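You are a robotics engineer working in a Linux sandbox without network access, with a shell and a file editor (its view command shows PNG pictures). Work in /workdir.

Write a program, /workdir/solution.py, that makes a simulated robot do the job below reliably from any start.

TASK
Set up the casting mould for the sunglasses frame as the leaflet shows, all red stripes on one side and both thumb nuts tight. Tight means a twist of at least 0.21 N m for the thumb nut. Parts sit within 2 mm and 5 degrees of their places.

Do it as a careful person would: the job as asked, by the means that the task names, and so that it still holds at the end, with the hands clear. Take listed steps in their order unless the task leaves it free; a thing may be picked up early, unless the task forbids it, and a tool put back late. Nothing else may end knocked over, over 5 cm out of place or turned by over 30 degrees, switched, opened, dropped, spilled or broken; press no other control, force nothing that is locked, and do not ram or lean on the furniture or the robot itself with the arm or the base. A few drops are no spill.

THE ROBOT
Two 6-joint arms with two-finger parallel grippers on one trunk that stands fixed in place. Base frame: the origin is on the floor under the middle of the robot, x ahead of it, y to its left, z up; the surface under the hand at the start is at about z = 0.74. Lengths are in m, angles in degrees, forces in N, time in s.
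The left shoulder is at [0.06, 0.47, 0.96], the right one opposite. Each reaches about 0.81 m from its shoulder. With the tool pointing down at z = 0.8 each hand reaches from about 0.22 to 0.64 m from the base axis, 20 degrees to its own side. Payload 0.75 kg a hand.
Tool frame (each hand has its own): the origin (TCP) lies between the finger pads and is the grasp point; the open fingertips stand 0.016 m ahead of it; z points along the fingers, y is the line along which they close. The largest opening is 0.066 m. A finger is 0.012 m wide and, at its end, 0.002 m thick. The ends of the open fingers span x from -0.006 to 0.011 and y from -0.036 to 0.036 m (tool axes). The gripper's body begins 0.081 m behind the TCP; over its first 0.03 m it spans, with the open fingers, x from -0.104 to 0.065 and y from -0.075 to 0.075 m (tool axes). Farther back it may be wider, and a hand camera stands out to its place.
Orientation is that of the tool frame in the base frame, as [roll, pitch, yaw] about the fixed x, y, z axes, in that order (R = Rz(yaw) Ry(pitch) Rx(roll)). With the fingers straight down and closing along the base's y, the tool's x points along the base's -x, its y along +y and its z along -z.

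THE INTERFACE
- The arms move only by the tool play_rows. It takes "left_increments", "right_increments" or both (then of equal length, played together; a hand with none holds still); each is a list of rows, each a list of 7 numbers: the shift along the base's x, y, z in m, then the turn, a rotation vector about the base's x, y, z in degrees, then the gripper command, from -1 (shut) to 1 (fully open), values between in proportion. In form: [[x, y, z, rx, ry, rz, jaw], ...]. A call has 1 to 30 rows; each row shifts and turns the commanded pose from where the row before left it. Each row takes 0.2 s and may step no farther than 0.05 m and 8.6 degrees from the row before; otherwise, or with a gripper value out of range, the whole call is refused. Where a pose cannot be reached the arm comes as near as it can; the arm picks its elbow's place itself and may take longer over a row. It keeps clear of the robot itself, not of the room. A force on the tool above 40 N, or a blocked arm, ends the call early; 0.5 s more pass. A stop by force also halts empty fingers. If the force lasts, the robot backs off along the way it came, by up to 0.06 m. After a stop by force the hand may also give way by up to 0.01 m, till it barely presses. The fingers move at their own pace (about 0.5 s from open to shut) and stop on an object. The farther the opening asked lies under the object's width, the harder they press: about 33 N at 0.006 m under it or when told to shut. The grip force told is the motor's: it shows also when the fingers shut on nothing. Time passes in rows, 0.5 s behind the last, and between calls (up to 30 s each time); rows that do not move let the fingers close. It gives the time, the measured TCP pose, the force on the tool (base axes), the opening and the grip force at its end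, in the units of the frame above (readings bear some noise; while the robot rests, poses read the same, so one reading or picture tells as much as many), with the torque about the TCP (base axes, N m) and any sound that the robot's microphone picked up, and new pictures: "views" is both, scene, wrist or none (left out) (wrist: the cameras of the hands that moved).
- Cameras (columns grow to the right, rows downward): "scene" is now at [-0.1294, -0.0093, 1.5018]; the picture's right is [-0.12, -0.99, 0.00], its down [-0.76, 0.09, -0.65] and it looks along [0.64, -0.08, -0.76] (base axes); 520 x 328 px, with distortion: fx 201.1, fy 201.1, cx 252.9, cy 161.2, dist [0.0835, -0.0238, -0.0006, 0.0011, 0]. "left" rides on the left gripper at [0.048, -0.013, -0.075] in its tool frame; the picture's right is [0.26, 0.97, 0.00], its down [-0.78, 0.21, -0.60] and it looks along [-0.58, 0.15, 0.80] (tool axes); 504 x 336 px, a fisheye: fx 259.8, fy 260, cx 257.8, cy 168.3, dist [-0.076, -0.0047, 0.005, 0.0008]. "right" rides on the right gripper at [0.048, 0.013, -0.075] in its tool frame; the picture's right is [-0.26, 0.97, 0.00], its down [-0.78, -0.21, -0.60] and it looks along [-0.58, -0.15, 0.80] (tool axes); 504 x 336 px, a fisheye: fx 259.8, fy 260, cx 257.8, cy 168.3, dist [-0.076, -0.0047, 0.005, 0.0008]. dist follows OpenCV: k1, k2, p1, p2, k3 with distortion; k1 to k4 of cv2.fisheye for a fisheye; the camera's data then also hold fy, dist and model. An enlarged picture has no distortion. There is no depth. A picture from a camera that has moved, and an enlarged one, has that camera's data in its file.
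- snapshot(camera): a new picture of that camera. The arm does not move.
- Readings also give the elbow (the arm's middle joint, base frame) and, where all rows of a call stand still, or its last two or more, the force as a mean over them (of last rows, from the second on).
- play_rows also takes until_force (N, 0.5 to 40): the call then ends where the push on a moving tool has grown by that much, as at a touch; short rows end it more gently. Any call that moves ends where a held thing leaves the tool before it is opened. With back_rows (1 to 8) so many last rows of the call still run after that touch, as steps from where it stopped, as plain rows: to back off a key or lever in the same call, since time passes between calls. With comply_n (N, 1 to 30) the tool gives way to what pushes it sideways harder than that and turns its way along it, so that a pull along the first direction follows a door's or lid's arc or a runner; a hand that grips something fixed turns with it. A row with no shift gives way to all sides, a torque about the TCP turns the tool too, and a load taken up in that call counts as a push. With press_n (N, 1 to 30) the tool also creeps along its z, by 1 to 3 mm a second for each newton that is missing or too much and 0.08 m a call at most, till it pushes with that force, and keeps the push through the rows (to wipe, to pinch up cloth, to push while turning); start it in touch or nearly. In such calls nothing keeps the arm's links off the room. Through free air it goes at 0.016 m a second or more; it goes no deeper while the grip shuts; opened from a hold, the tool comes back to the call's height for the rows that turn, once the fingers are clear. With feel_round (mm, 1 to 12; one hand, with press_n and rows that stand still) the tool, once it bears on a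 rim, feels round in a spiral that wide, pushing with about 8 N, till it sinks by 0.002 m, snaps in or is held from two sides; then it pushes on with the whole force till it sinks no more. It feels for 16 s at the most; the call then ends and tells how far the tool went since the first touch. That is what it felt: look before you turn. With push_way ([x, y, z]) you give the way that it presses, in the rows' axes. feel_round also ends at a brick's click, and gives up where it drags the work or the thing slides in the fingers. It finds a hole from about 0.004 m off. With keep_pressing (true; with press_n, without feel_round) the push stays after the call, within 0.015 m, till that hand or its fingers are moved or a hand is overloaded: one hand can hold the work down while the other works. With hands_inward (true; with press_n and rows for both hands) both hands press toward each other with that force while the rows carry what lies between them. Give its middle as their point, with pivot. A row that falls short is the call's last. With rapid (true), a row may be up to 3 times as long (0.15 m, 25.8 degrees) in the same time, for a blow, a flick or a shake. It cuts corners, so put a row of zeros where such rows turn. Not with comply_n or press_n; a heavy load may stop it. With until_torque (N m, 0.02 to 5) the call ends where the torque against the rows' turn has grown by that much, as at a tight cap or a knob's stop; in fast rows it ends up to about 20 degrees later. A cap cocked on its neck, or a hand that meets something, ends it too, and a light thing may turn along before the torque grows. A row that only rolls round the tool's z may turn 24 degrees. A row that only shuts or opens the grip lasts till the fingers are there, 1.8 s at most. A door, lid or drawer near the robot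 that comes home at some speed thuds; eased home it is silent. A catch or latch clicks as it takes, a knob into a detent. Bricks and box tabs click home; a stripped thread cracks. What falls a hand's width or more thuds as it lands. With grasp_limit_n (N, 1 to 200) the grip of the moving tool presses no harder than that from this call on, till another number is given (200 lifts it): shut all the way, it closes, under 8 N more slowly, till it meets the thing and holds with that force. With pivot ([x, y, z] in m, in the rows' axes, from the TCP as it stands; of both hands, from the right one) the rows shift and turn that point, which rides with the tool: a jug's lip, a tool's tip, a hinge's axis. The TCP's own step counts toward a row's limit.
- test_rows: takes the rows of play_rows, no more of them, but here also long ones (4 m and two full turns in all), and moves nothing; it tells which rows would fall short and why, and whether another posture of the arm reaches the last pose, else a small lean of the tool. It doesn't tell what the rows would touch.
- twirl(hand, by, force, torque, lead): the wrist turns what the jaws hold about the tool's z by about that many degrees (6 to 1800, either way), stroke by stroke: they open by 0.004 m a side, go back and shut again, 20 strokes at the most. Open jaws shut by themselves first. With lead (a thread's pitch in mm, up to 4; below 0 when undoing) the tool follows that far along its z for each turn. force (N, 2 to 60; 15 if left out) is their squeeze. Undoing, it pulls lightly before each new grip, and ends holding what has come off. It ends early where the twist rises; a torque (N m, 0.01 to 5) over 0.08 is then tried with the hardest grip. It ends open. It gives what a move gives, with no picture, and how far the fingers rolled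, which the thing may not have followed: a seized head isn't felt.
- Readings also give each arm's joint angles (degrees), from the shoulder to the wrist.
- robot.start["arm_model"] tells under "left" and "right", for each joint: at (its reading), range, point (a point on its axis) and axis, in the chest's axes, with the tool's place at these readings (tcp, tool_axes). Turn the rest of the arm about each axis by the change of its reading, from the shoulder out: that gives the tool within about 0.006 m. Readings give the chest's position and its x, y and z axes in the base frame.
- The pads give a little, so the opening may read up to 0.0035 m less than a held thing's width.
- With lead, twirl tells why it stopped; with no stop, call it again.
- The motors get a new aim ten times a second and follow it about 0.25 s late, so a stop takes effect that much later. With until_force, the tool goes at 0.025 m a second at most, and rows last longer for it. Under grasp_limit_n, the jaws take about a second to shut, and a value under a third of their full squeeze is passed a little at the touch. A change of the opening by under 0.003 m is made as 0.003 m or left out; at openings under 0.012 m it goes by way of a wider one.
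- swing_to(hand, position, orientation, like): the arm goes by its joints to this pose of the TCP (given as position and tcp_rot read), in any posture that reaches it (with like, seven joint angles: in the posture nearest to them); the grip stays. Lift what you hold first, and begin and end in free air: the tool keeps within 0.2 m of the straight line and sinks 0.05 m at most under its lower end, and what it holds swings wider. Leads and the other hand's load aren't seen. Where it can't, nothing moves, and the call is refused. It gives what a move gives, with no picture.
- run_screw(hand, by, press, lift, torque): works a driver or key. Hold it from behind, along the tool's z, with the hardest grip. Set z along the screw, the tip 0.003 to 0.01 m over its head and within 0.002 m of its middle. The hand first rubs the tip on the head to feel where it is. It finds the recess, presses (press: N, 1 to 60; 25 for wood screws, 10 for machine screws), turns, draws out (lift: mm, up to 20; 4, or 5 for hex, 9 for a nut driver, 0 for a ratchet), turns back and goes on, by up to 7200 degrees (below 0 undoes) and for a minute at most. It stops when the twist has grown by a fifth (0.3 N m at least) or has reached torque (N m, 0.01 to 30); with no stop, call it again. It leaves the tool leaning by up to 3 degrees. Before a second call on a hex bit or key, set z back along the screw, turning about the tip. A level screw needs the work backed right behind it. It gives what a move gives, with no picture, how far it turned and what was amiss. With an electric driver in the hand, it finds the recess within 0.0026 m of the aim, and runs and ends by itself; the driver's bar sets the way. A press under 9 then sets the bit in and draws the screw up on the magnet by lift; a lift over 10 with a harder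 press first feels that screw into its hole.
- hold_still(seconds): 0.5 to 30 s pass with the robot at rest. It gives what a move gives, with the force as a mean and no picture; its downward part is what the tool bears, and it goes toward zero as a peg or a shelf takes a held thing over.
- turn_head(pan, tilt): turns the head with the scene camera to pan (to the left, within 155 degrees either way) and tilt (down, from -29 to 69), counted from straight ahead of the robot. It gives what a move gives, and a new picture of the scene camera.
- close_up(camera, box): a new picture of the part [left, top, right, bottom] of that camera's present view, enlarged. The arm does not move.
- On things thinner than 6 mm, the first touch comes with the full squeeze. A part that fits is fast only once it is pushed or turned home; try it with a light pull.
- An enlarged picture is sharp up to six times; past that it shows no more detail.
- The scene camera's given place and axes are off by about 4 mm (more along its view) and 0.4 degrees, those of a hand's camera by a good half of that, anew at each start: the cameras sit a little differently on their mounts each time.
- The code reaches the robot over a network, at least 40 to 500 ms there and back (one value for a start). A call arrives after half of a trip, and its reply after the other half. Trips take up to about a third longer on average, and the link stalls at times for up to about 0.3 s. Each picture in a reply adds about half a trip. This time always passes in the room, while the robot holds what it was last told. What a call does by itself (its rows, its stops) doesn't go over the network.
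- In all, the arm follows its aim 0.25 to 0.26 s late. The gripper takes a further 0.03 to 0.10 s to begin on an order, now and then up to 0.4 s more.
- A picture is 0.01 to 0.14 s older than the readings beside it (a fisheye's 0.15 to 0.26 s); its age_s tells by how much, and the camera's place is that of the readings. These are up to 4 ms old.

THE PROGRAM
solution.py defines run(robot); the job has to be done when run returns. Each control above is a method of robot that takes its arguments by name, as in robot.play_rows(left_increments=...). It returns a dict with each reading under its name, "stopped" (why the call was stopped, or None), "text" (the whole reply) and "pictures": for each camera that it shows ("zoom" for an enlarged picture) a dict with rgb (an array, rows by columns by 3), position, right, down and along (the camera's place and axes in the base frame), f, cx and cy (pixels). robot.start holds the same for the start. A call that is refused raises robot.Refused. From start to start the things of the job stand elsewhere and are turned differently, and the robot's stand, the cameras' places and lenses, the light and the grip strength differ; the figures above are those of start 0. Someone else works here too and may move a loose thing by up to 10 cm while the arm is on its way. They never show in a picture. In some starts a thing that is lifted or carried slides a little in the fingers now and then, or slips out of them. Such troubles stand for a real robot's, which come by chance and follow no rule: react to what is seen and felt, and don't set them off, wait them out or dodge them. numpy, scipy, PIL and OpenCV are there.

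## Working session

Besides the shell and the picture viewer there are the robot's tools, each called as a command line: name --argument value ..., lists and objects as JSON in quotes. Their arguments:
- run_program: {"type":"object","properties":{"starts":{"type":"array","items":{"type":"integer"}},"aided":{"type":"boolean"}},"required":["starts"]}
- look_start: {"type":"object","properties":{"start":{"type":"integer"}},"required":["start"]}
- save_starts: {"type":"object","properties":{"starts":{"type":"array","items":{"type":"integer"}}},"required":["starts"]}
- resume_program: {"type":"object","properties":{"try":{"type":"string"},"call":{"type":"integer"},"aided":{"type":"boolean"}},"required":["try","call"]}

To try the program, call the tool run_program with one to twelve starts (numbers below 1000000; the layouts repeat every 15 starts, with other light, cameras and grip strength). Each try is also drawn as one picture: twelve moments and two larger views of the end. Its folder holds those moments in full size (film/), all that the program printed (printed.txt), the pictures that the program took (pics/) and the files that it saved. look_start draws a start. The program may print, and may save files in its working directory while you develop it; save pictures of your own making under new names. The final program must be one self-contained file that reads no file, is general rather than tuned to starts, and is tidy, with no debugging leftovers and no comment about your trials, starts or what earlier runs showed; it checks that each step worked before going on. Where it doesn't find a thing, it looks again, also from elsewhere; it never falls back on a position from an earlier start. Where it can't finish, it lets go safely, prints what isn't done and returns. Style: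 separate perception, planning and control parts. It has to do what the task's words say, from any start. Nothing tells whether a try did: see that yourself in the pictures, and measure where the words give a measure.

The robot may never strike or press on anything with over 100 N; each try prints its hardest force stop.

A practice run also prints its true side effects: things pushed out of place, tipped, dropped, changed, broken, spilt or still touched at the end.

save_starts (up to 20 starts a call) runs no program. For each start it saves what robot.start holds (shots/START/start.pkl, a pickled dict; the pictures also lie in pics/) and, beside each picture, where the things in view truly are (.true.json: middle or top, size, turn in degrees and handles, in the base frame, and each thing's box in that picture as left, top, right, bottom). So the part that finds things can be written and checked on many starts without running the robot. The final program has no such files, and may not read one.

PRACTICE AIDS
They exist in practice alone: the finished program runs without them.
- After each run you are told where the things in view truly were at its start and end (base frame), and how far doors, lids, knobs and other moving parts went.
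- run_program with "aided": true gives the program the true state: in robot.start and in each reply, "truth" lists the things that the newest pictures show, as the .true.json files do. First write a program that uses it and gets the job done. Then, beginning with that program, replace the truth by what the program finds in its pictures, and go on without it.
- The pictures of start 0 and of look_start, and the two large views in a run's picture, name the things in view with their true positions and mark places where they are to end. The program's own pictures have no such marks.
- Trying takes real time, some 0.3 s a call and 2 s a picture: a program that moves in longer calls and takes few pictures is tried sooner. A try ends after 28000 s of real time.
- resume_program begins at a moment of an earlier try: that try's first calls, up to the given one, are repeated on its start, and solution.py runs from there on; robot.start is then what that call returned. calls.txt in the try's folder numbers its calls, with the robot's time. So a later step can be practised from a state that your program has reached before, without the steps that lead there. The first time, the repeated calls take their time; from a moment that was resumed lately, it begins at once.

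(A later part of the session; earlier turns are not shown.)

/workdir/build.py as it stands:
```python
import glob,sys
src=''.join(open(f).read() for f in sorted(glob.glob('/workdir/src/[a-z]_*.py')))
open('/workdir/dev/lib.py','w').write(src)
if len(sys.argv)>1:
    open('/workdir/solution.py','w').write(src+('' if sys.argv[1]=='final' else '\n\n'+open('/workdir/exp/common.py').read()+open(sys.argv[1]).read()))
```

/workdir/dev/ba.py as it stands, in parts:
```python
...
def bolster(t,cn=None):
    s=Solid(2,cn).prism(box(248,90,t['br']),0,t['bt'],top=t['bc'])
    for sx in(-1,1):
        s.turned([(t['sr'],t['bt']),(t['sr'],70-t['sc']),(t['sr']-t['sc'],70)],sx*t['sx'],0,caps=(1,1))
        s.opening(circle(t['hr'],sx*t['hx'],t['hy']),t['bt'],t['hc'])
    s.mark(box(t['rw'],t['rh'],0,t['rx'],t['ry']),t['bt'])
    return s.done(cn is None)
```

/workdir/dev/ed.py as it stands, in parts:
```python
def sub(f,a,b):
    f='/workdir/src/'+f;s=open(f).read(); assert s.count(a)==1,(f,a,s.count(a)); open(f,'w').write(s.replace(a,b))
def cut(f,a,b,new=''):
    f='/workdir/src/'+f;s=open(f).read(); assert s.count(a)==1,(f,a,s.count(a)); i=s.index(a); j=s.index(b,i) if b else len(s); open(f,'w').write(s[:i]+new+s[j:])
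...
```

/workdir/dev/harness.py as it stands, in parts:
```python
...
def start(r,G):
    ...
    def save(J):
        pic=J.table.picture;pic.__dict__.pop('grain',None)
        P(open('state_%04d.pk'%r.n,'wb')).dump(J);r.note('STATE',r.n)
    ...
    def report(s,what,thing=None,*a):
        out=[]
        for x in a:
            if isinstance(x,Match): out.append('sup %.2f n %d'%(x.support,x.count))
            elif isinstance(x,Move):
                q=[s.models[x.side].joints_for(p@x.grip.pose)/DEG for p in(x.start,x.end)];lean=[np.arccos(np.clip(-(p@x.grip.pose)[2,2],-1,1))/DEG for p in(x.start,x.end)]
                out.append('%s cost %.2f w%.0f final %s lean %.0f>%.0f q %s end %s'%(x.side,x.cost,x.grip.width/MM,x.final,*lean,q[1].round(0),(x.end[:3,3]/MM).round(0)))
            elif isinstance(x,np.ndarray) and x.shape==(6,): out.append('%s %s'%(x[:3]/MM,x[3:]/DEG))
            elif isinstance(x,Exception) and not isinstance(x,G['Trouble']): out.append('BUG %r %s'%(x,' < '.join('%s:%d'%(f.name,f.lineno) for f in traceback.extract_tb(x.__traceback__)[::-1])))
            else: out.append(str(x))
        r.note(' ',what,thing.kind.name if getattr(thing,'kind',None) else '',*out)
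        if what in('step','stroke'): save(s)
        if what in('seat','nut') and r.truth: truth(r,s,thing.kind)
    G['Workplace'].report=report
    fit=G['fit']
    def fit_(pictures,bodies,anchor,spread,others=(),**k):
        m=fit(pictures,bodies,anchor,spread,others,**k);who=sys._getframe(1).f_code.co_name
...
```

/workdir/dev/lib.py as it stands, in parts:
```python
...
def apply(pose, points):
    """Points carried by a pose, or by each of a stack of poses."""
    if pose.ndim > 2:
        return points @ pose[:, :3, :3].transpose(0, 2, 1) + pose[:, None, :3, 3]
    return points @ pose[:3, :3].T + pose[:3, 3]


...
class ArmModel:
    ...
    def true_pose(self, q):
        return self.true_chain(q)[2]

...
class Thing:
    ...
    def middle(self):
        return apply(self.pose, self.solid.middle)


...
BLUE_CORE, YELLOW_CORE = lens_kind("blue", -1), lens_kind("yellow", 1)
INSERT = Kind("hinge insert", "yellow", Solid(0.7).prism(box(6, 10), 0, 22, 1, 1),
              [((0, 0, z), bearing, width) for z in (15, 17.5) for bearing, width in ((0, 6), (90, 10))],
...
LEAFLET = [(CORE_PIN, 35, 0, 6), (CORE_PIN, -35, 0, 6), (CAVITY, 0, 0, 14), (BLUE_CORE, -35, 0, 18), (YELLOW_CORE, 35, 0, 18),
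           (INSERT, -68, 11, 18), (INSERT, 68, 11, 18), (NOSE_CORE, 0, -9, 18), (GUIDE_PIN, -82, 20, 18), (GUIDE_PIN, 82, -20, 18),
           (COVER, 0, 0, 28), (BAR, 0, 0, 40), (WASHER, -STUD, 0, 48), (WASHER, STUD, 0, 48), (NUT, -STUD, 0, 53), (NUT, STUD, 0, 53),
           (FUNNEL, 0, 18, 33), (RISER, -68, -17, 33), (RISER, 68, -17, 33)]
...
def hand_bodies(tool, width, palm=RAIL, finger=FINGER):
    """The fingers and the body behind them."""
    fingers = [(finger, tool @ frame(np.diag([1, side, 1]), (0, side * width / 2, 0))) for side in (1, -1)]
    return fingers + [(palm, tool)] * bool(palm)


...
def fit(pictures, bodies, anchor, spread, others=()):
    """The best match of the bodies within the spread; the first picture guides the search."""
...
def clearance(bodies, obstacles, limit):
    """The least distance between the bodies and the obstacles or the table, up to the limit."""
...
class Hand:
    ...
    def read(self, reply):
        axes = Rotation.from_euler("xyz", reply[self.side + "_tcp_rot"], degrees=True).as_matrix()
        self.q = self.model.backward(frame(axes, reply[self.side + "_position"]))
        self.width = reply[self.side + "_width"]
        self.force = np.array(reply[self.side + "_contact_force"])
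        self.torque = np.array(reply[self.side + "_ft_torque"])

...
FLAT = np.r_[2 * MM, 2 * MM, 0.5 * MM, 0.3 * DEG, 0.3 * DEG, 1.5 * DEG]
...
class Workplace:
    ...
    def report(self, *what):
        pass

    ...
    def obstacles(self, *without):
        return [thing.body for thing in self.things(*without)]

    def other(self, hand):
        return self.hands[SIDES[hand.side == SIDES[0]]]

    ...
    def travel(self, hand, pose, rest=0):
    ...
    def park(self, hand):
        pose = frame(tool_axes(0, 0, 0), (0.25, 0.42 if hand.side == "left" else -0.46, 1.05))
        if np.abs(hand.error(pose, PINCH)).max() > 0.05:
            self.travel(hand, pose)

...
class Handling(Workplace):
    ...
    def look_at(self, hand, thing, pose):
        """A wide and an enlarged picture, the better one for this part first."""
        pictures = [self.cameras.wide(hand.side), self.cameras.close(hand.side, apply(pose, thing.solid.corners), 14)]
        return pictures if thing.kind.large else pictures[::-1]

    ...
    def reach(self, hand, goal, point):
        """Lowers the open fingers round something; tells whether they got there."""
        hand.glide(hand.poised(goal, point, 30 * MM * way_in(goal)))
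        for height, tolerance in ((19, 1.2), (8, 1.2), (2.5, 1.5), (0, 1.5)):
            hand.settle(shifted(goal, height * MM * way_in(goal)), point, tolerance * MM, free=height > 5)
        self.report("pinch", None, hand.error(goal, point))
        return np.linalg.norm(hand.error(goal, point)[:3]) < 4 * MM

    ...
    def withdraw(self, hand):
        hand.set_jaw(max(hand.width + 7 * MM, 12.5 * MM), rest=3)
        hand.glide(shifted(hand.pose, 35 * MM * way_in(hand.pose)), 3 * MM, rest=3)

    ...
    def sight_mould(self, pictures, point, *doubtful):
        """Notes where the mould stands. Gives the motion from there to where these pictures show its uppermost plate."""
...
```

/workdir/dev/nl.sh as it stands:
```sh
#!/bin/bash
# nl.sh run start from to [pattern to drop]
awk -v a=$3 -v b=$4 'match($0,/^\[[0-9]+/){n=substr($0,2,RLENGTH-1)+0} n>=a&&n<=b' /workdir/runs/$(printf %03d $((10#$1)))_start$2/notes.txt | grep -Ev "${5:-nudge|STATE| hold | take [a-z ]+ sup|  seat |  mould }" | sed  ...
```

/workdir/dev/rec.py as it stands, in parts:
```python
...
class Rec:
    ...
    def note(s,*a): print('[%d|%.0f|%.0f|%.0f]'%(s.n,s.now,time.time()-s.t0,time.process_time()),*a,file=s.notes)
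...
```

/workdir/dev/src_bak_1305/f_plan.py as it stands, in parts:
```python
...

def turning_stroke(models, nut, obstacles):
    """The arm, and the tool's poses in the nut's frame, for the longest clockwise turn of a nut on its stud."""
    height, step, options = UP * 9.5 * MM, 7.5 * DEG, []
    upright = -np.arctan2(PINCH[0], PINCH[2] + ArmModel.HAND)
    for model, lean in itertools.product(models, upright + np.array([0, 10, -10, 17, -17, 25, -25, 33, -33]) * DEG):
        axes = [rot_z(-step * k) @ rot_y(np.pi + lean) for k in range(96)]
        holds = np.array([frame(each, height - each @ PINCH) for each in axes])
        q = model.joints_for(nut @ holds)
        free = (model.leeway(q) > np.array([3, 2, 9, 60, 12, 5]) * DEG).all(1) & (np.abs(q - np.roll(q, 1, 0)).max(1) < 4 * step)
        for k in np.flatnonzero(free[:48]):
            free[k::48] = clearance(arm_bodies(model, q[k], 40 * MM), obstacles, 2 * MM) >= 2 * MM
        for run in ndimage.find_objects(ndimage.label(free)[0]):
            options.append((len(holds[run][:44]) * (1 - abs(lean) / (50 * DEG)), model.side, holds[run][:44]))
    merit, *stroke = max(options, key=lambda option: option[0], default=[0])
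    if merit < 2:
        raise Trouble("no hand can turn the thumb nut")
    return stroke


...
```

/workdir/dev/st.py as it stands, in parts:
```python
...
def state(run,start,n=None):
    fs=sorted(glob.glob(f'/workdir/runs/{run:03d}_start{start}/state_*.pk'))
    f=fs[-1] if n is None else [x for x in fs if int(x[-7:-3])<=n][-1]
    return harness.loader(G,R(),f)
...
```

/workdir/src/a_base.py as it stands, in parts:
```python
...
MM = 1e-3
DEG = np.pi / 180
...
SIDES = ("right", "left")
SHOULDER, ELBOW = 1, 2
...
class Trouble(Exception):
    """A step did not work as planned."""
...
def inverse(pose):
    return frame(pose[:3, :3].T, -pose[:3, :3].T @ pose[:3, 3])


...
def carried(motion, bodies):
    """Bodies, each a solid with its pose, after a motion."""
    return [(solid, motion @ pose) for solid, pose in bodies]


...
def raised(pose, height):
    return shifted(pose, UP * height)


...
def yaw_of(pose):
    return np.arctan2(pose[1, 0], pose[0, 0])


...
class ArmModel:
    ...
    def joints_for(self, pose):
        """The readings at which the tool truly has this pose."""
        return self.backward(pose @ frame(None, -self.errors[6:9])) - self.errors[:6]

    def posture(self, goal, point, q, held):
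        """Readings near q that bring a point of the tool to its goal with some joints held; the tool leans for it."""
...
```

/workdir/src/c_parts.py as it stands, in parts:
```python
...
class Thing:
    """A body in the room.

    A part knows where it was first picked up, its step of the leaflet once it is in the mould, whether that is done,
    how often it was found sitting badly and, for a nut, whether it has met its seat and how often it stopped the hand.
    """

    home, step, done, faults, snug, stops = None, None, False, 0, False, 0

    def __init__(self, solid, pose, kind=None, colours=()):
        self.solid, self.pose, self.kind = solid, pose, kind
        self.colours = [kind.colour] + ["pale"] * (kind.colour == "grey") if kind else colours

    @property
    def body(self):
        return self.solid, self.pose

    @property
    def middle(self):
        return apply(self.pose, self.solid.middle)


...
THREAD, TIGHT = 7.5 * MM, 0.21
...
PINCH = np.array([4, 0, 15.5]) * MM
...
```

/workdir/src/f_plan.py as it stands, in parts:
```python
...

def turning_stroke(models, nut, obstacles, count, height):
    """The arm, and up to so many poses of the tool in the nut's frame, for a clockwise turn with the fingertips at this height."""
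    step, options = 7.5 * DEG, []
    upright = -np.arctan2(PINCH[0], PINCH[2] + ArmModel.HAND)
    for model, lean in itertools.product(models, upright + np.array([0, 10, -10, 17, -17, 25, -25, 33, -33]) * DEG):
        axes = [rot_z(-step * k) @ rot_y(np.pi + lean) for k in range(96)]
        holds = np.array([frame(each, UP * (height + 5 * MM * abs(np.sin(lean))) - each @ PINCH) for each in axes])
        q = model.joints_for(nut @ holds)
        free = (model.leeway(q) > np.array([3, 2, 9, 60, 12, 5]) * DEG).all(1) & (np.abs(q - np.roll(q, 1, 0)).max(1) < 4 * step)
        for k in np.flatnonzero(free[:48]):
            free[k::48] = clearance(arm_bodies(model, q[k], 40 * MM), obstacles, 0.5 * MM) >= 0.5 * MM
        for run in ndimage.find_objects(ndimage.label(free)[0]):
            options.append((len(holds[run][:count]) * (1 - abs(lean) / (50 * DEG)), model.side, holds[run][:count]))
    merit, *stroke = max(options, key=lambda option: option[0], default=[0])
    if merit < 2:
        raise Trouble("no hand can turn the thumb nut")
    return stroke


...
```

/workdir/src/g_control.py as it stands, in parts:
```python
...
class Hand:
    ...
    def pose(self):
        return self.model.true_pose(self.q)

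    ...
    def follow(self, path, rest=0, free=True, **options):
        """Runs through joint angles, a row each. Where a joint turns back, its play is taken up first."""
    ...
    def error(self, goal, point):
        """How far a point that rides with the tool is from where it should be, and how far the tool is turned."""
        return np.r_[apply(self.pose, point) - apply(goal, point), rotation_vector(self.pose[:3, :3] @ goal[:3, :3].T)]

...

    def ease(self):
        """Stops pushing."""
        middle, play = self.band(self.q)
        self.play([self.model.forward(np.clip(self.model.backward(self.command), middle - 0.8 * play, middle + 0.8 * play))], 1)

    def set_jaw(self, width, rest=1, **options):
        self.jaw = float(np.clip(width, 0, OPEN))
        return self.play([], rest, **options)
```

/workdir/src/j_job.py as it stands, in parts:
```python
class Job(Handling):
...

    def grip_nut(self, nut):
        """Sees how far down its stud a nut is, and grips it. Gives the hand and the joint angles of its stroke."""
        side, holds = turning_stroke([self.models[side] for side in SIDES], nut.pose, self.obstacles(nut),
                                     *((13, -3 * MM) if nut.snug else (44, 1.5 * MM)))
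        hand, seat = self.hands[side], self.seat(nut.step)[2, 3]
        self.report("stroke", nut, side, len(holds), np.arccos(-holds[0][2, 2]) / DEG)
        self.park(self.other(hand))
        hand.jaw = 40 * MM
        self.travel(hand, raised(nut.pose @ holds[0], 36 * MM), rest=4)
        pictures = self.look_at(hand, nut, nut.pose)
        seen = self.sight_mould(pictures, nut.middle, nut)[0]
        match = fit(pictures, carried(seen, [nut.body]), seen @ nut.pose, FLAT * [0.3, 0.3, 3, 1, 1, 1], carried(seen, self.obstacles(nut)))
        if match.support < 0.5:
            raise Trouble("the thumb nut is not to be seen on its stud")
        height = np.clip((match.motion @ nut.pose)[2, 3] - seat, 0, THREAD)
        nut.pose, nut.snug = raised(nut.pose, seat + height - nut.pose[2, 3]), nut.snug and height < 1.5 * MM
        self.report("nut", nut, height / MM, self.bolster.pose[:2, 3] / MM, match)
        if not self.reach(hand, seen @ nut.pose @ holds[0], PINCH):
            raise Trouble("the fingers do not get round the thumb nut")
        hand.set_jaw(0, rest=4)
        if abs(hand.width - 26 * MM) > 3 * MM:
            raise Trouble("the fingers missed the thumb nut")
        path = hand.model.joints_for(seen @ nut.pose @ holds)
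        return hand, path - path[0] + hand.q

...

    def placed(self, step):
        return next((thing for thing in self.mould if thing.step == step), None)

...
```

View /workdir/v/a.png

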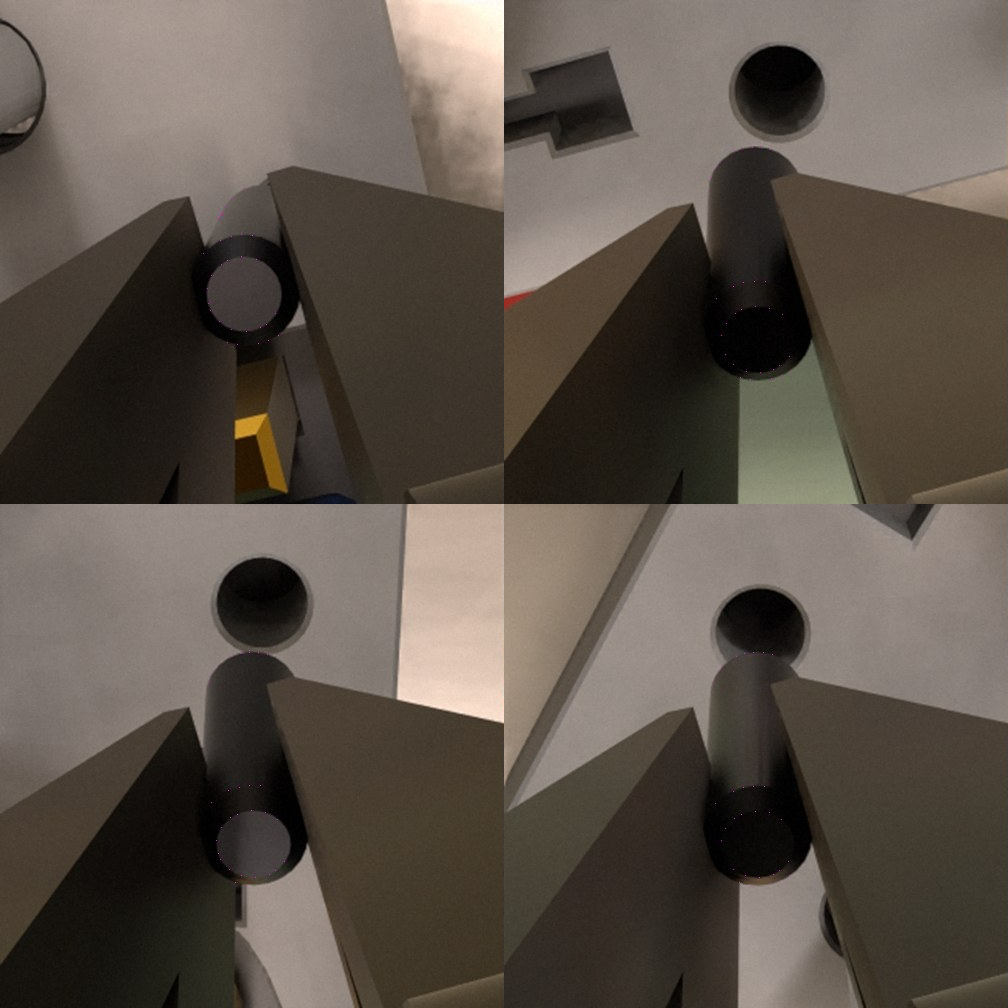

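```bash
cd /workdir/dev; export PYTHONPATH=/workdir/dev; python3 - <<'E'
from ed import *
sub('c_parts.py','whether it has met its seat and how often it stopped the hand.','whether it has met its seat and how many strokes proved it tight.')
sub('c_parts.py','faults, snug, stops =','faults, snug, proofs =')
cut('f_plan.py','def turning_stroke(','    step, options','''def turning_stroke(models, nut, obstacles):
    """The arm, and the poses of the tool in the nut's frame, for a clockwise turn of up to 320 degrees."""
''')
sub('f_plan.py','UP * (height + 5 * MM * abs(np.sin(lean)))','UP * (1.5 + 5 * abs(np.sin(lean))) * MM')
sub('f_plan.py','''            options.append((len(holds[run][:count]) * (1 - abs(lean) / (50 * DEG)), model.side, holds[run][:count]))''','''            options.append((len(holds[run][:44]) * (1 - abs(lean) / (50 * DEG)), model.side, holds[run][:44]))''')
sub('f_plan.py','if merit < 2:','if merit < 5:')
sub('g_control.py','''    def ease(self):''','''    def roll(self, goal, point):
        """Turns to a pose by the wrist alone. Gives the twist that is then read, the joints' friction included."""
        self.follow(np.linspace(self.q, self.model.posture(goal, point, self.q, [0, SHOULDER, ELBOW]), 3)[1:], 0, False)
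        return self.torque[2]

    def ease(self):''')
cut('j_job.py','    def grip_nut(self, nut):','    def placed(self','''    def sight_nut(self, hand, nut):
        """Sees how far down its stud a nut is. Gives its pose as this hand sees it."""
        pictures, seat = self.look_at(hand, nut, nut.pose), self.seat(nut.step)[2, 3]
        seen = self.sight_mould(pictures, nut.middle, nut)[0]
        match = fit(pictures, carried(seen, [nut.body]), seen @ nut.pose, FLAT * [0.3, 0.3, 3, 1, 1, 1], carried(seen, self.obstacles(nut)))
        if match.support < 0.5:
            raise Trouble("the thumb nut is not to be seen on its stud")
        height = np.clip((match.motion @ nut.pose)[2, 3] - seat, 0, THREAD)
        nut.pose, nut.snug = raised(self.seat(nut.step), height), nut.snug and height < 1.5 * MM
        self.report("nut", nut, height / MM, self.bolster.pose[:2, 3] / MM, yaw_of(self.bolster.pose) / DEG, match)
        return seen @ nut.pose

    def grip_nut(self, hand):
        hand.set_jaw(0, rest=4)
        if abs(hand.width - 25.5 * MM) > 3 * MM:
            raise Trouble("the fingers missed the thumb nut")

    def tighten(self, nut):
        """Turns a nut on: by a long stroke of the fingertips until it meets its seat, after that by short ones.

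        For these the fingers go down astride the bar. Their broad part holds more twist, and the mould cannot swing away.
        """
        nut.pose = raised(self.seat(nut.step), nut.pose[2, 3] - self.seat(nut.step)[2, 3])
        side, holds = turning_stroke([self.models[side] for side in SIDES], nut.pose, self.obstacles(nut))
        hand, was_snug = self.hands[side], nut.snug
        if was_snug:
            holds = raised(holds[np.abs(holds[2:-2, 1, 1]).argmax():][:5], -8.5 * MM)
        self.report("stroke", nut, side, len(holds), np.arccos(-holds[0][2, 2]) / DEG)
        self.park(self.other(hand))
        hand.jaw = 42 * MM
        self.travel(hand, raised(nut.pose @ holds[0], (44 if was_snug else 36) * MM), rest=4)
        holds = self.sight_nut(hand, nut) @ holds
        if nut.snug == was_snug:
            if not self.reach(hand, holds[0], PINCH):
                raise Trouble("the fingers do not get round the thumb nut")
            self.wrench(hand, nut, holds) if nut.snug else self.spin(hand, nut, holds)
            self.withdraw(hand)

    def spin(self, hand, nut, holds):
        self.grip_nut(hand)
        path = hand.model.joints_for(holds)
        nut.snug, nut.proofs = bool(hand.follow(path[1:] - path[0] + hand.q, 1, False, until_torque=0.12)), 0
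        self.report("turned", nut, nut.snug, hand.torque[2], hand.width, hand.q[5] / DEG)
        hand.ease()

    def wrench(self, hand, nut, holds):
        """Short strokes, until the twist has been well over what is asked in several of them."""
        for _ in range(4):
            try:
                self.grip_nut(hand)
                stroke = hand.pose @ inverse(holds[0]) @ holds
                twists = [hand.roll(goal, PINCH) for goal in stroke[1:]]
                self.report("wrench", nut, twists, hand.width, hand.error(holds[-1], PINCH), hand.force)
                hand.ease()
            finally:
                hand.set_jaw(42 * MM, rest=3)
            nut.proofs += np.interp(max(twists), [TIGHT, 2 * TIGHT], [0, 1])
            nut.snug, nut.done = max(twists) > 0.6 * TIGHT, nut.proofs > 2.2
            if nut.done:
                return
            hand.roll(stroke[0], PINCH)

''')
E
cd ..; python3 build.py; grep -n "def raised" -A6 src/a_base.py; grep -n "SHOULDER, ELBOW\|SHOULDER =" src/a_base.py; cat exp/a.py; sed -n 1,40p dev/st.py
```

```text
94:def raised(pose, height):
95-    return shifted(pose, UP * height)
96-
97-
98-def from_twist(twist):
99-    """The pose, or stack of poses, for a shift and a rotation vector."""
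100-    pose = np.tile(np.eye(4), twist.shape[:-1] + (1, 1))
21:SHOULDER, ELBOW = 1, 2
def body(J,r):
    try:
        if not J.bolster: J.prepare()
        J.assemble()
    except Trouble as t: r.note('FAILED',t)
    J.attempt(J.clear_hands,times=3)
    r.note('DONE' if not J.steps_left() else 'NOT DONE %s'%[LEAFLET.index(s) for s in J.steps_left()])
import sys,glob,numpy as np,types,cv2
sys.path.insert(0,'/workdir/dev')
np.set_printoptions(precision=2,suppress=True,linewidth=200)
G={'__name__':'lib'};exec(compile(open('/workdir/dev/lib.py').read(),'/workdir/dev/lib.py','exec'),G)
import harness
class R:
    class Refused(Exception): pass
def state(run,start,n=None):
    fs=sorted(glob.glob(f'/workdir/runs/{run:03d}_start{start}/state_*.pk'))
    f=fs[-1] if n is None else [x for x in fs if int(x[-7:-3])<=n][-1]
    return harness.loader(G,R(),f)
globals().update({k:v for k,v in G.items() if not k.startswith('__')})
class Done(BaseException): pass
def replay(run,start,n,until):
    """Job from the state at call n whose robot gives the logged replies up to call `until`"""
    from ed import calls
    L=calls(run,start)
    class Rp(R):
        k=n
        def __getattr__(s,name):
            def f(**kw):
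                s.k+=1
                if s.k>until: raise Done()
                c=L[s.k];assert c['name']==name,(s.k,name,c['name']);r=dict(c['r'])
                if r.get('pictures'): r['pictures']={k:{**p,'rgb':cv2.imdecode(p['rgb'],1)} for k,p in r['pictures'].items()}
                return r
            return f
    return harness.loader(G,Rp(),f'/workdir/runs/{run:03d}_start{start}/state_{n:04d}.pk')
```

```bash
cd /workdir; for s in 0 5 9; do echo == $s; grep -E "seat hinge|TROUBLE the hinge|plan hinge" runs/031_start$s/notes.txt | grep -v replan | sed -E 's/^\[([0-9]+)\|[0-9|]+\] */\1 /; s/ +/ /g; s/hinge insert //; s/ q \[.*//' | cut -c1-90; done; W=130 dev/nl.sh 31 12 820 960 "STATE|nudge|fit|TRUTH|carry"
```

```text
== 0
358 plan right cost 1.01 w10 final True lean 10>10
393 seat side 1.8 high -0.5..0.2 lean 4.2 sup 0.74 n 206 2
397 seat side 2.2 high -0.1..1.1 lean 5.7 sup 0.54 n 371 4
400 seat side 1.8 high -0.4..0.3 lean 4.3 sup 0.59 n 548 6
403 seat side 1.8 high -0.4..0.4 lean 4.7 sup 0.62 n 709 8
405 plan left cost 0.83 w10 final True lean 2>5
422 seat side 1.3 high 0.6..1.3 lean 3.4 sup 0.73 n 210 2
426 seat side 0.9 high -0.6..-0.0 lean 2.6 sup 0.74 n 384 4
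429 seat side 0.9 high -0.5..0.0 lean 2.6 sup 0.75 n 547 6
432 seat side 1.1 high 0.1..1.0 lean 4.4 sup 0.61 n 793 8
434 plan left cost 0.74 w10 final True lean 7>10
462 seat side 0.6 high -0.3..-0.0 lean 1.6 sup 0.79 n 204 2
462 plan right cost 0.68 w10 final True lean 0>0
499 seat side 0.6 high 1.9..2.1 lean 0.7 sup 0.74 n 217 2
502 seat side 0.6 high 1.9..2.1 lean 0.8 sup 0.76 n 385 4
505 seat side 0.6 high 1.8..2.0 lean 0.9 sup 0.74 n 578 6
508 seat side 0.5 high 1.6..1.7 lean 0.8 sup 0.71 n 771 8
625 seat side 0.8 high 1.8..2.0 lean 1.0 sup 0.74 n 193 2
632 seat side 1.0 high 2.4..2.5 lean 0.7 sup 0.71 n 394 4
635 seat side 0.8 high 2.0..2.1 lean 0.6 sup 0.68 n 579 6
638 seat side 0.8 high 2.0..2.2 lean 0.7 sup 0.68 n 772 8
640 plan right cost 0.69 w10 final True lean 1>0
660 seat side 0.9 high 1.5..1.9 lean 1.9 sup 0.73 n 217 2
663 seat side 0.7 high 1.2..1.6 lean 2.2 sup 0.60 n 406 4
666 seat side 0.7 high 1.4..1.8 lean 2.2 sup 0.60 n 572 6
669 seat side 0.7 high 1.3..1.8 lean 2.2 sup 0.61 n 762 8
673 seat side 0.6 high 2.6..2.8 lean 0.9 sup 0.71 n 192 2
682 seat side 0.7 high 1.5..1.8 lean 1.2 sup 0.70 n 382 4
685 seat side 0.7 high 1.4..1.7 lean 1.4 sup 0.71 n 544 6
688 seat side 0.7 high 1.3..1.6 lean 1.5 sup 0.71 n 730 8
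695 seat side 0.7 high -0.2..0.0 lean 1.6 sup 0.76 n 181 2
== 5
325 plan right cost 1.05 w10 final True lean 15>15
382 seat side 1.9 high 0.5..1.1 lean 4.6 sup 0.64 n 210 2
385 seat side 1.7 high 0.0..0.7 lean 4.5 sup 0.57 n 414 4
388 seat side 1.7 high -0.2..0.3 lean 2.4 sup 0.55 n 571 6
391 seat side 1.7 high -0.3..0.4 lean 4.3 sup 0.55 n 776 8
393 plan left cost 0.70 w10 final True lean 4>0
413 seat side 1.0 high 0.1..0.6 lean 2.6 sup 0.76 n 209 2
416 seat side 1.2 high 0.6..0.9 lean 1.6 sup 0.63 n 394 4
416 plan right cost 0.70 w10 final True lean 5>5
455 seat side 1.3 high 1.8..1.9 lean 0.8 sup 0.74 n 217 2
458 seat side 0.9 high 0.2..0.7 lean 2.4 sup 0.57 n 416 4
461 seat side 0.7 high 0.5..0.7 lean 1.8 sup 0.64 n 599 6
627 seat side 0.8 high 1.7..1.9 lean 1.1 sup 0.70 n 169 2
632 seat side 0.8 high 0.1..0.3 lean 1.2 sup 0.72 n 346 4
639 seat side 0.4 high 1.4..1.6 lean 1.1 sup 0.79 n 166 2
645 seat side 0.6 high 0.2..0.3 lean 1.5 sup 0.75 n 346 4
== 9
332 plan right cost 1.01 w10 final True lean 10>10
371 seat side 1.5 high -0.5..0.0 lean 4.3 sup 0.76 n 204 2
374 seat side 1.6 high -0.9..-0.0 lean 6.2 sup 0.68 n 402 4
377 seat side 1.6 high -0.8..-0.0 lean 5.8 sup 0.66 n 580 6
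380 seat side 1.6 high -0.8..-0.0 lean 5.4 sup 0.59 n 759 8
382 plan left cost 0.83 w10 final True lean 1>5
402 seat side 0.8 high -0.2..0.4 lean 3.3 sup 0.72 n 206 2
405 seat side 0.8 high 0.7..1.3 lean 2.7 sup 0.64 n 401 4
408 seat side 0.8 high 0.7..1.2 lean 2.5 sup 0.57 n 612 6
411 seat side 0.7 high -0.1..0.5 lean 3.0 sup 0.49 n 762 8
411 plan right cost 1.41 w10 final True lean 0>0
455 seat side 1.0 high 1.1..1.3 lean 0.7 sup 0.75 n 213 2
607 seat side 0.8 high 1.9..2.1 lean 0.9 sup 0.74 n 193 2
612 seat side 0.8 high 2.2..2.3 lean 0.7 sup 0.75 n 390 4
617 seat side 0.8 high 2.1..2.2 lean 0.7 sup 0.75 n 579 6
620 seat side 0.8 high 1.9..2.0 lean 0.7 sup 0.74 n 772 8
622 plan right cost 0.69 w10 final True lean 1>0
640 seat side 0.6 high 1.3..1.4 lean 0.8 sup 0.73 n 213 2
644 seat side 0.8 high 0.8..1.1 lean 1.5 sup 0.72 n 187 2
657 seat side 0.9 high -0.2..0.3 lean 3.4 sup 0.77 n 162 2
662 seat side 0.8 high -0.2..0.3 lean 2.4 sup 0.65 n 392 4
666 seat side 0.9 high -0.4..0.2 lean 3.8 sup 0.64 n 593 6
669 seat side 0.8 high -0.4..0.3 lean 3.4 sup 0.62 n 776 8
829 near [-0.94 0.18 1.67] [-0.12 -0.01 -0.03]
830 sink [0.93 0.05 29.58] [-0.53 -0.05 -0.09]
831 bear 0.7 3 [0.35 -0.41 28.39] [-0.23 -0.1 0.1]
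832 bear 1.3 3 [4.83 4.72 25.92] [0.72 -0.41 -0.17]
833 sink [4.82 1.89 24.14] [0.27 -0.76 -0.25]
834 bear 0.7 3 [4.89 1.78 23.91] [0.32 -0.36 -0.06]
835 bear 1.3 3 [4.21 4.52 20.32] [1.21 -0.37 -0.6]
836 sink [3.8 2.48 14.55] [0.81 -0.44 -0.54]
837 sink [2.97 0.92 12.94] [0.33 -0.28 -0.25]
838 bear 0.7 3 [2.99 -0.19 11.66] [0.31 -0.48 -0.39]
839 sink [1.92 -0.58 11.76] [0.11 -0.46 -0.28]
840 bear 0.7 3 [1.4 0.04 11.26] [0.51 -0.51 -0.39]
841 bear 1.3 3 [1.91 -1.34 11.85] [0.21 -0.47 -0.19]
842 bear 0.7 7 [0.66 0.21 10.55] [0.92 -0.36 -0.67]
843 bear 2 3 [0.46 3.21 5.75] [1.56 -0.05 -0.77]
844 sink [-0.35 -0.69 2.95] [1.12 -0.19 -1.41]
845 home [-0.17 0.5 0.74] [1.27 0.09 -1.08]
851 seat clamp bar side 10.7 high -37.7..31.6 lean 18.7 sup 0.53 n 615 2
854 seat clamp bar side 17.6 high -7.0..0.7 lean 2.0 sup 0.71 n 2626 4
857 seat clamp bar side 6.0 high 1.6..6.0 lean 4.4 sup 0.24 n 4529 6
860 seat clamp bar side 22.3 high -0.5..0.3 lean 2.1 sup 0.66 n 6561 8
860 TROUBLE the clamp bar does not sit right
860 step 11 clamp bar
862 plan clamp bar right cost 0.69 w18 final True lean 2>0 q [46. 44. 72. 3. 63. -46.] end [415. -91. 780.]
871 pinch [0.2 0.63 0.89] [0.32 0.07 0.17]
875 replan clamp bar right cost 0.60 w18 final True lean 2>2 q [46. 45. 70. 3. 66. -46.] end [415. -91. 780.]
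888 near [-1.51 -1.61 3.72] [0.14 0.13 0.04]
889 sink [-0.28 0.05 31.21] [0.46 -0.15 0.06]
890 bear 0.7 3 [0.55 0.37 30.81] [0.47 -0.25 0.06]
891 bear 1.3 3 [0.45 0.27 30.61] [0.47 -0.25 0.07]
892 bear 0.7 7 [0.72 0.43 30.42] [0.36 -0.15 0.16]
893 bear 2 3 [0.35 -0.14 30.34] [0.16 -0.16 0.15]
894 bear 2.8 3 [0.87 0.42 30.03] [0.27 -0.27 -0.14]
895 bear 0.7 14 [-0.42 -0.57 28.65] [-0.15 0.11 -0.06]
895 TROUBLE the clamp bar does not go into its place
898 replan clamp bar right cost 1.10 w18 final True lean 1>1 q [46. 45. 71. 3. 65. -46.] end [414. -91. 780.]
911 near [-0.69 -1.1 3.67] [0.55 -0.08 0.1]
912 sink [0.35 -1.28 29.8] [0.46 -0.28 0.22]
913 bear 0.7 3 [0.28 -1.34 29.82] [0.27 -0.3 0.12]
914 bear 1.3 3 [-0.35 -2.69 23.92] [-0.16 0.19 0.11]
915 sink [-0.6 -1.81 16.13] [-0.34 0.28 -0.06]
916 sink [-0.18 -1.28 10.13] [-0.44 0.39 0.06]
917 sink [0.1 -1.08 9.04] [-0.43 0.29 -0.03]
918 bear 0.7 3 [-0.34 -1.34 4.22] [-0.55 0.69 -0.03]
919 sink [-0.05 -0.87 0.41] [-0.44 0.61 -0.01]
920 home [-0.05 -0.65 0.21] [-0.55 0.7 -0.02]
926 seat clamp bar side 1.0 high 1.0..1.6 lean 1.0 sup 0.79 n 1544 2
926 step 12 washer
926 plan washer right cost 0.64 w20 final True lean 10>10 q [55. 53. 54. -5. 65. -140.] end [413. 7. 788.]
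940 pinch [-2.42 -1.48 -3.32] [-0.46 1.15 -0.03]
940 TROUBLE the washer could not be reached
940 step 12 washer
958 plan washer right cost 0.65 w20 final True lean 10>10 q [55. 53. 54. -5. 65. -140.] end [413. 7. 788.]
```

```bash
cd /workdir; python3 - <<'E'
import re,glob
for d in sorted(glob.glob('runs/02[59]_start*')+glob.glob('runs/03*_start*')):
    L=open(d+'/notes.txt').read().split('\n');out=[];
    for i,l in enumerate(L):
        if 'seat hinge' in l and 'TRUTH' in L[i+1]:
            H=[tuple(map(int,x.split())) for x in re.findall(r'hinge i \[(.*?)\]',L[i+1])]
            H=sorted([h for h in H if h[2]>760],key=lambda h:-h[1])
            s='/'.join('%s%d'%('L' if (len(H)==1 and h[1]>-60 or len(H)==2 and k==0) else 'R',h[2]-769) for k,h in enumerate(H))
            if not out or out[-1]!=s: out.append(s)
    print(d[5:],' '.join(out))
E
grep -n "INSERT =" -A2 src/c_parts.py; grep -n "CAVITY =" -B22 -A12 src/c_parts.py | cut -c1-200
```

```text
025_start0 L0 L0/R1
025_start11 L1 R1 L1/R1 R1 L1/R1
025_start3 L1 L1/R0 L0/R0
025_start4 
025_start7 
029_start1 L0
029_start11 L0 L0/R1
029_start12 L0 L2
029_start14 L0 L0/R1
029_start3 L0 L0/R1
029_start6 L0 L0/R1
029_start8 L0 L0/R1
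030_start10 L0 L0/R1
030_start13 L0 L0/R1
030_start16 L1 L1/R1
030_start18 L0 L0/R1
030_start2 L0 L0/R1
030_start27 L1
030_start5 
030_start9 L0 L0/R1
031_start0 L0 L0/R2 L0/R1
031_start12 L0 L0/R0
031_start4 L0 L0/R1
031_start5 L0 L0/R0
031_start7 L0 L0/R0
031_start9 L0 L0/R1
128:INSERT = Kind("hinge insert", "yellow", Solid(0.7).prism(box(6, 10), 0, 22, 1, 1),
129-              [((0, 0, z), bearing, width) for z in (15, 17.5) for bearing, width in ((0, 6), (90, 10))],
130-              5, 1.5, 2, True, [ON_SIDE, (90, 90)])
112-
113-
114-def peg_shape():
115-    """What stands up from the board of the small parts."""
116-    solid = Solid(0.8).turned([(3.3, 12), (3.3, 22)], 22, -28, True).turned([(3.3, 12), (3.3, 22)], 22, -89.5, True)
117-    return solid.prism(box(14.4, 21.6, 0, 22, 36), 12, 18.5).prism(box(14.4, 21.6, 0, 22, 92), 12, 18.5).finish()
118-
119-
120-def on_axis(width, *heights):
121-    return [((0, 0, z), 0, width) for z in heights]
122-
123-
124-ON_SIDE, ON_HEAD = (90, 0), (180, 0)
125-CORE_PIN = Kind("core pin", "pale", pin_shape(4, 28, 1.2), on_axis(8, 19, 22), 8, 1, ROUND, True, [ON_SIDE], cap=3)
126-GUIDE_PIN = Kind("guide pin", "black", pin_shape(3, 22, 1), on_axis(6, 15, 17.5), 10, 1, ROUND, True, [ON_SIDE])
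127-BLUE_CORE, YELLOW_CORE = lens_kind("blue", -1), lens_kind("yellow", 1)
128-INSERT = Kind("hinge insert", "yellow", Solid(0.7).prism(box(6, 10), 0, 22, 1, 1),
129-              [((0, 0, z), bearing, width) for z in (15, 17.5) for bearing, width in ((0, 6), (90, 10))],
130-              5, 1.5, 2, True, [ON_SIDE, (90, 90)])
131-NOSE_CORE = Kind("nose core", "orange", Solid(0.8).prism(NOSE, 0, 22, 1.2, 1.2),
132-                 [pinch for z in (15, 17.5) for pinch in (((0, 0, z), 90, 20), ((0, -3, z), 0, 17.5))],
133-                 10, 1.5, 1, True, [(90, -90), (90, 12.7)])
134:CAVITY = Kind("cavity plate", "grey", cavity_shape(), [((0, 0, z), 90, 60) for z in (4.5, 6, 8)], 56, 2)
135-COVER = Kind("cover plate", "teal", cover_shape(), [((0, 0, z), 90, 60) for z in (4, 5.5, 7)], 42, 2)
136-BAR = Kind("clamp bar", "black", bar_shape(), [((0, 0, z), 90, 18) for z in (3, 4.5)], 30, 8, rolls=(0, -10, 10, -19, 19, -26, 26))
137-WASHER = Kind("washer", "pale", Solid(0.7).prism(circle(10), 0, 5, 0.3, 0.3).hole(circle(4.35), 5, 1, True), on_axis(20, 0.8, 2),
138-              22, 4, ROUND, True)
139-NUT = Kind("thumb nut", "yellow", Solid(0.8).prism(circle(8.5), 0, 5).prism(circle(13.85), 5, 15).hole(circle(4.35), 15, 0, True),
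140-           on_axis(28, 8, 10), 17, 0, ROUND, lies=[ON_SIDE, ON_HEAD])
141-FUNNEL = Kind("funnel", "red", Solid(1).prism(circle(4), 0, 7, bottom=0.8).prism(circle(6.9), 7, 18)
142-              .turned([(6.9, 18), (16.9, 33.6), (16.9, 45)]).hole(circle(13.9), 45), on_axis(34, 37, 39.5),
143-              7, 0, ROUND, lies=[(70, 0), ON_HEAD])
144-RISER = Kind("riser", "pale", Solid(0.8).prism(circle(3.1), 0, 7, bottom=0.6).prism(circle(6), 7, 45).hole(circle(2.95), 45),
145-             on_axis(12, 27, 35, 40), 7, 0, ROUND, lies=[ON_SIDE, ON_HEAD])
146-STUD_FOOT = Kind("stud", "pale", pin_shape(4, 20, 1), on_axis(8, 7, 10), 0, 0, ROUND)
```

```bash
cd /workdir; python3 - <<'E'
s=open('dev/harness.py').read()
s=s.replace("""        if what in('step','stroke'): save(s)
""","""        if what in('step','stroke'): save(s)
        if what in('wrench','nut') and r.truth:
            if what=='wrench': r.snapshot(camera='left' if thing.step[1]<0 else 'right')
            r.note('YAW',*['%s %d'%(t['name'][:5],t['yaw']) for t in r.truth if t['name'][:5] in('cover','clamp') or 'nut' in t['name'] and t['centre'][2]>.79 and abs(t['centre'][1]-thing.middle[1])<.04])
""")
open('dev/harness.py','w').write(s)
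E
python3 build.py exp/a.py; cd dev; cat > t1.py <<'E'
from st import *
J=state(31,0,1050);nut=J.placed(LEAFLET[14]);print(nut.snug)
nut.pose=raised(J.seat(nut.step),0)
side,holds=turning_stroke([J.models[s] for s in SIDES],nut.pose,J.obstacles(nut))
h=raised(holds[np.abs(holds[2:-2,1,1]).argmax():][:5],-8.5*MM);H=J.hands[side]
print(side,len(holds),[ (apply(x,PINCH)/MM).round(1) for x in h],np.degrees(np.arctan2(h[:,0,1],h[:,1,1])))
q=H.model.joints_for(nut.pose@h);print(q/DEG)
for g in nut.pose@h: 
    p=H.model.posture(g,PINCH,q[0],[0,1,2]);print(p/DEG,(apply(H.model.true_pose(p),PINCH)-apply(g,PINCH))/MM, clearance(hand_bodies(g,24.5*MM),J.obstacles(nut),5*MM)/MM)
E
python3 t1.py
```

```text
True
left 42 [array([ 0. ,  0. , -6.9]), array([ 0. ,  0. , -6.9]), array([ 0. ,  0. , -6.9]), array([ 0. ,  0. , -6.9]), array([ 0. ,  0. , -6.9])] [ 165.   172.5  180.  -172.5 -165. ]
[[ -50.8   47.3   65.9    0.2   68.  -154.3]
 [ -50.8   47.3   65.9    0.4   67.9 -146.8]
 [ -50.8   47.3   65.9    0.5   67.9 -139.4]
 [ -50.8   47.3   65.9    0.6   67.8 -131.9]
 [ -50.8   47.3   66.     0.7   67.6 -124.5]]
[ -50.8   47.3   65.9    0.2   68.  -154.3] [0. 0. 0.] 1.2920982217306487
[ -50.8   47.3   65.9    0.3   68.  -146.8] [ 0.  0. -0.] 2.3893049882639077
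[ -50.8   47.3   65.9    0.4   67.9 -139.3] [ 0.  0. -0.] 2.540687896314372
[ -50.8   47.3   65.9    0.5   67.8 -131.9] [ 0.  0. -0.] 2.4187113532156177
[ -50.8   47.3   65.9    0.6   67.7 -124.4] [ 0.  0. -0.] 1.2920982217306187
```

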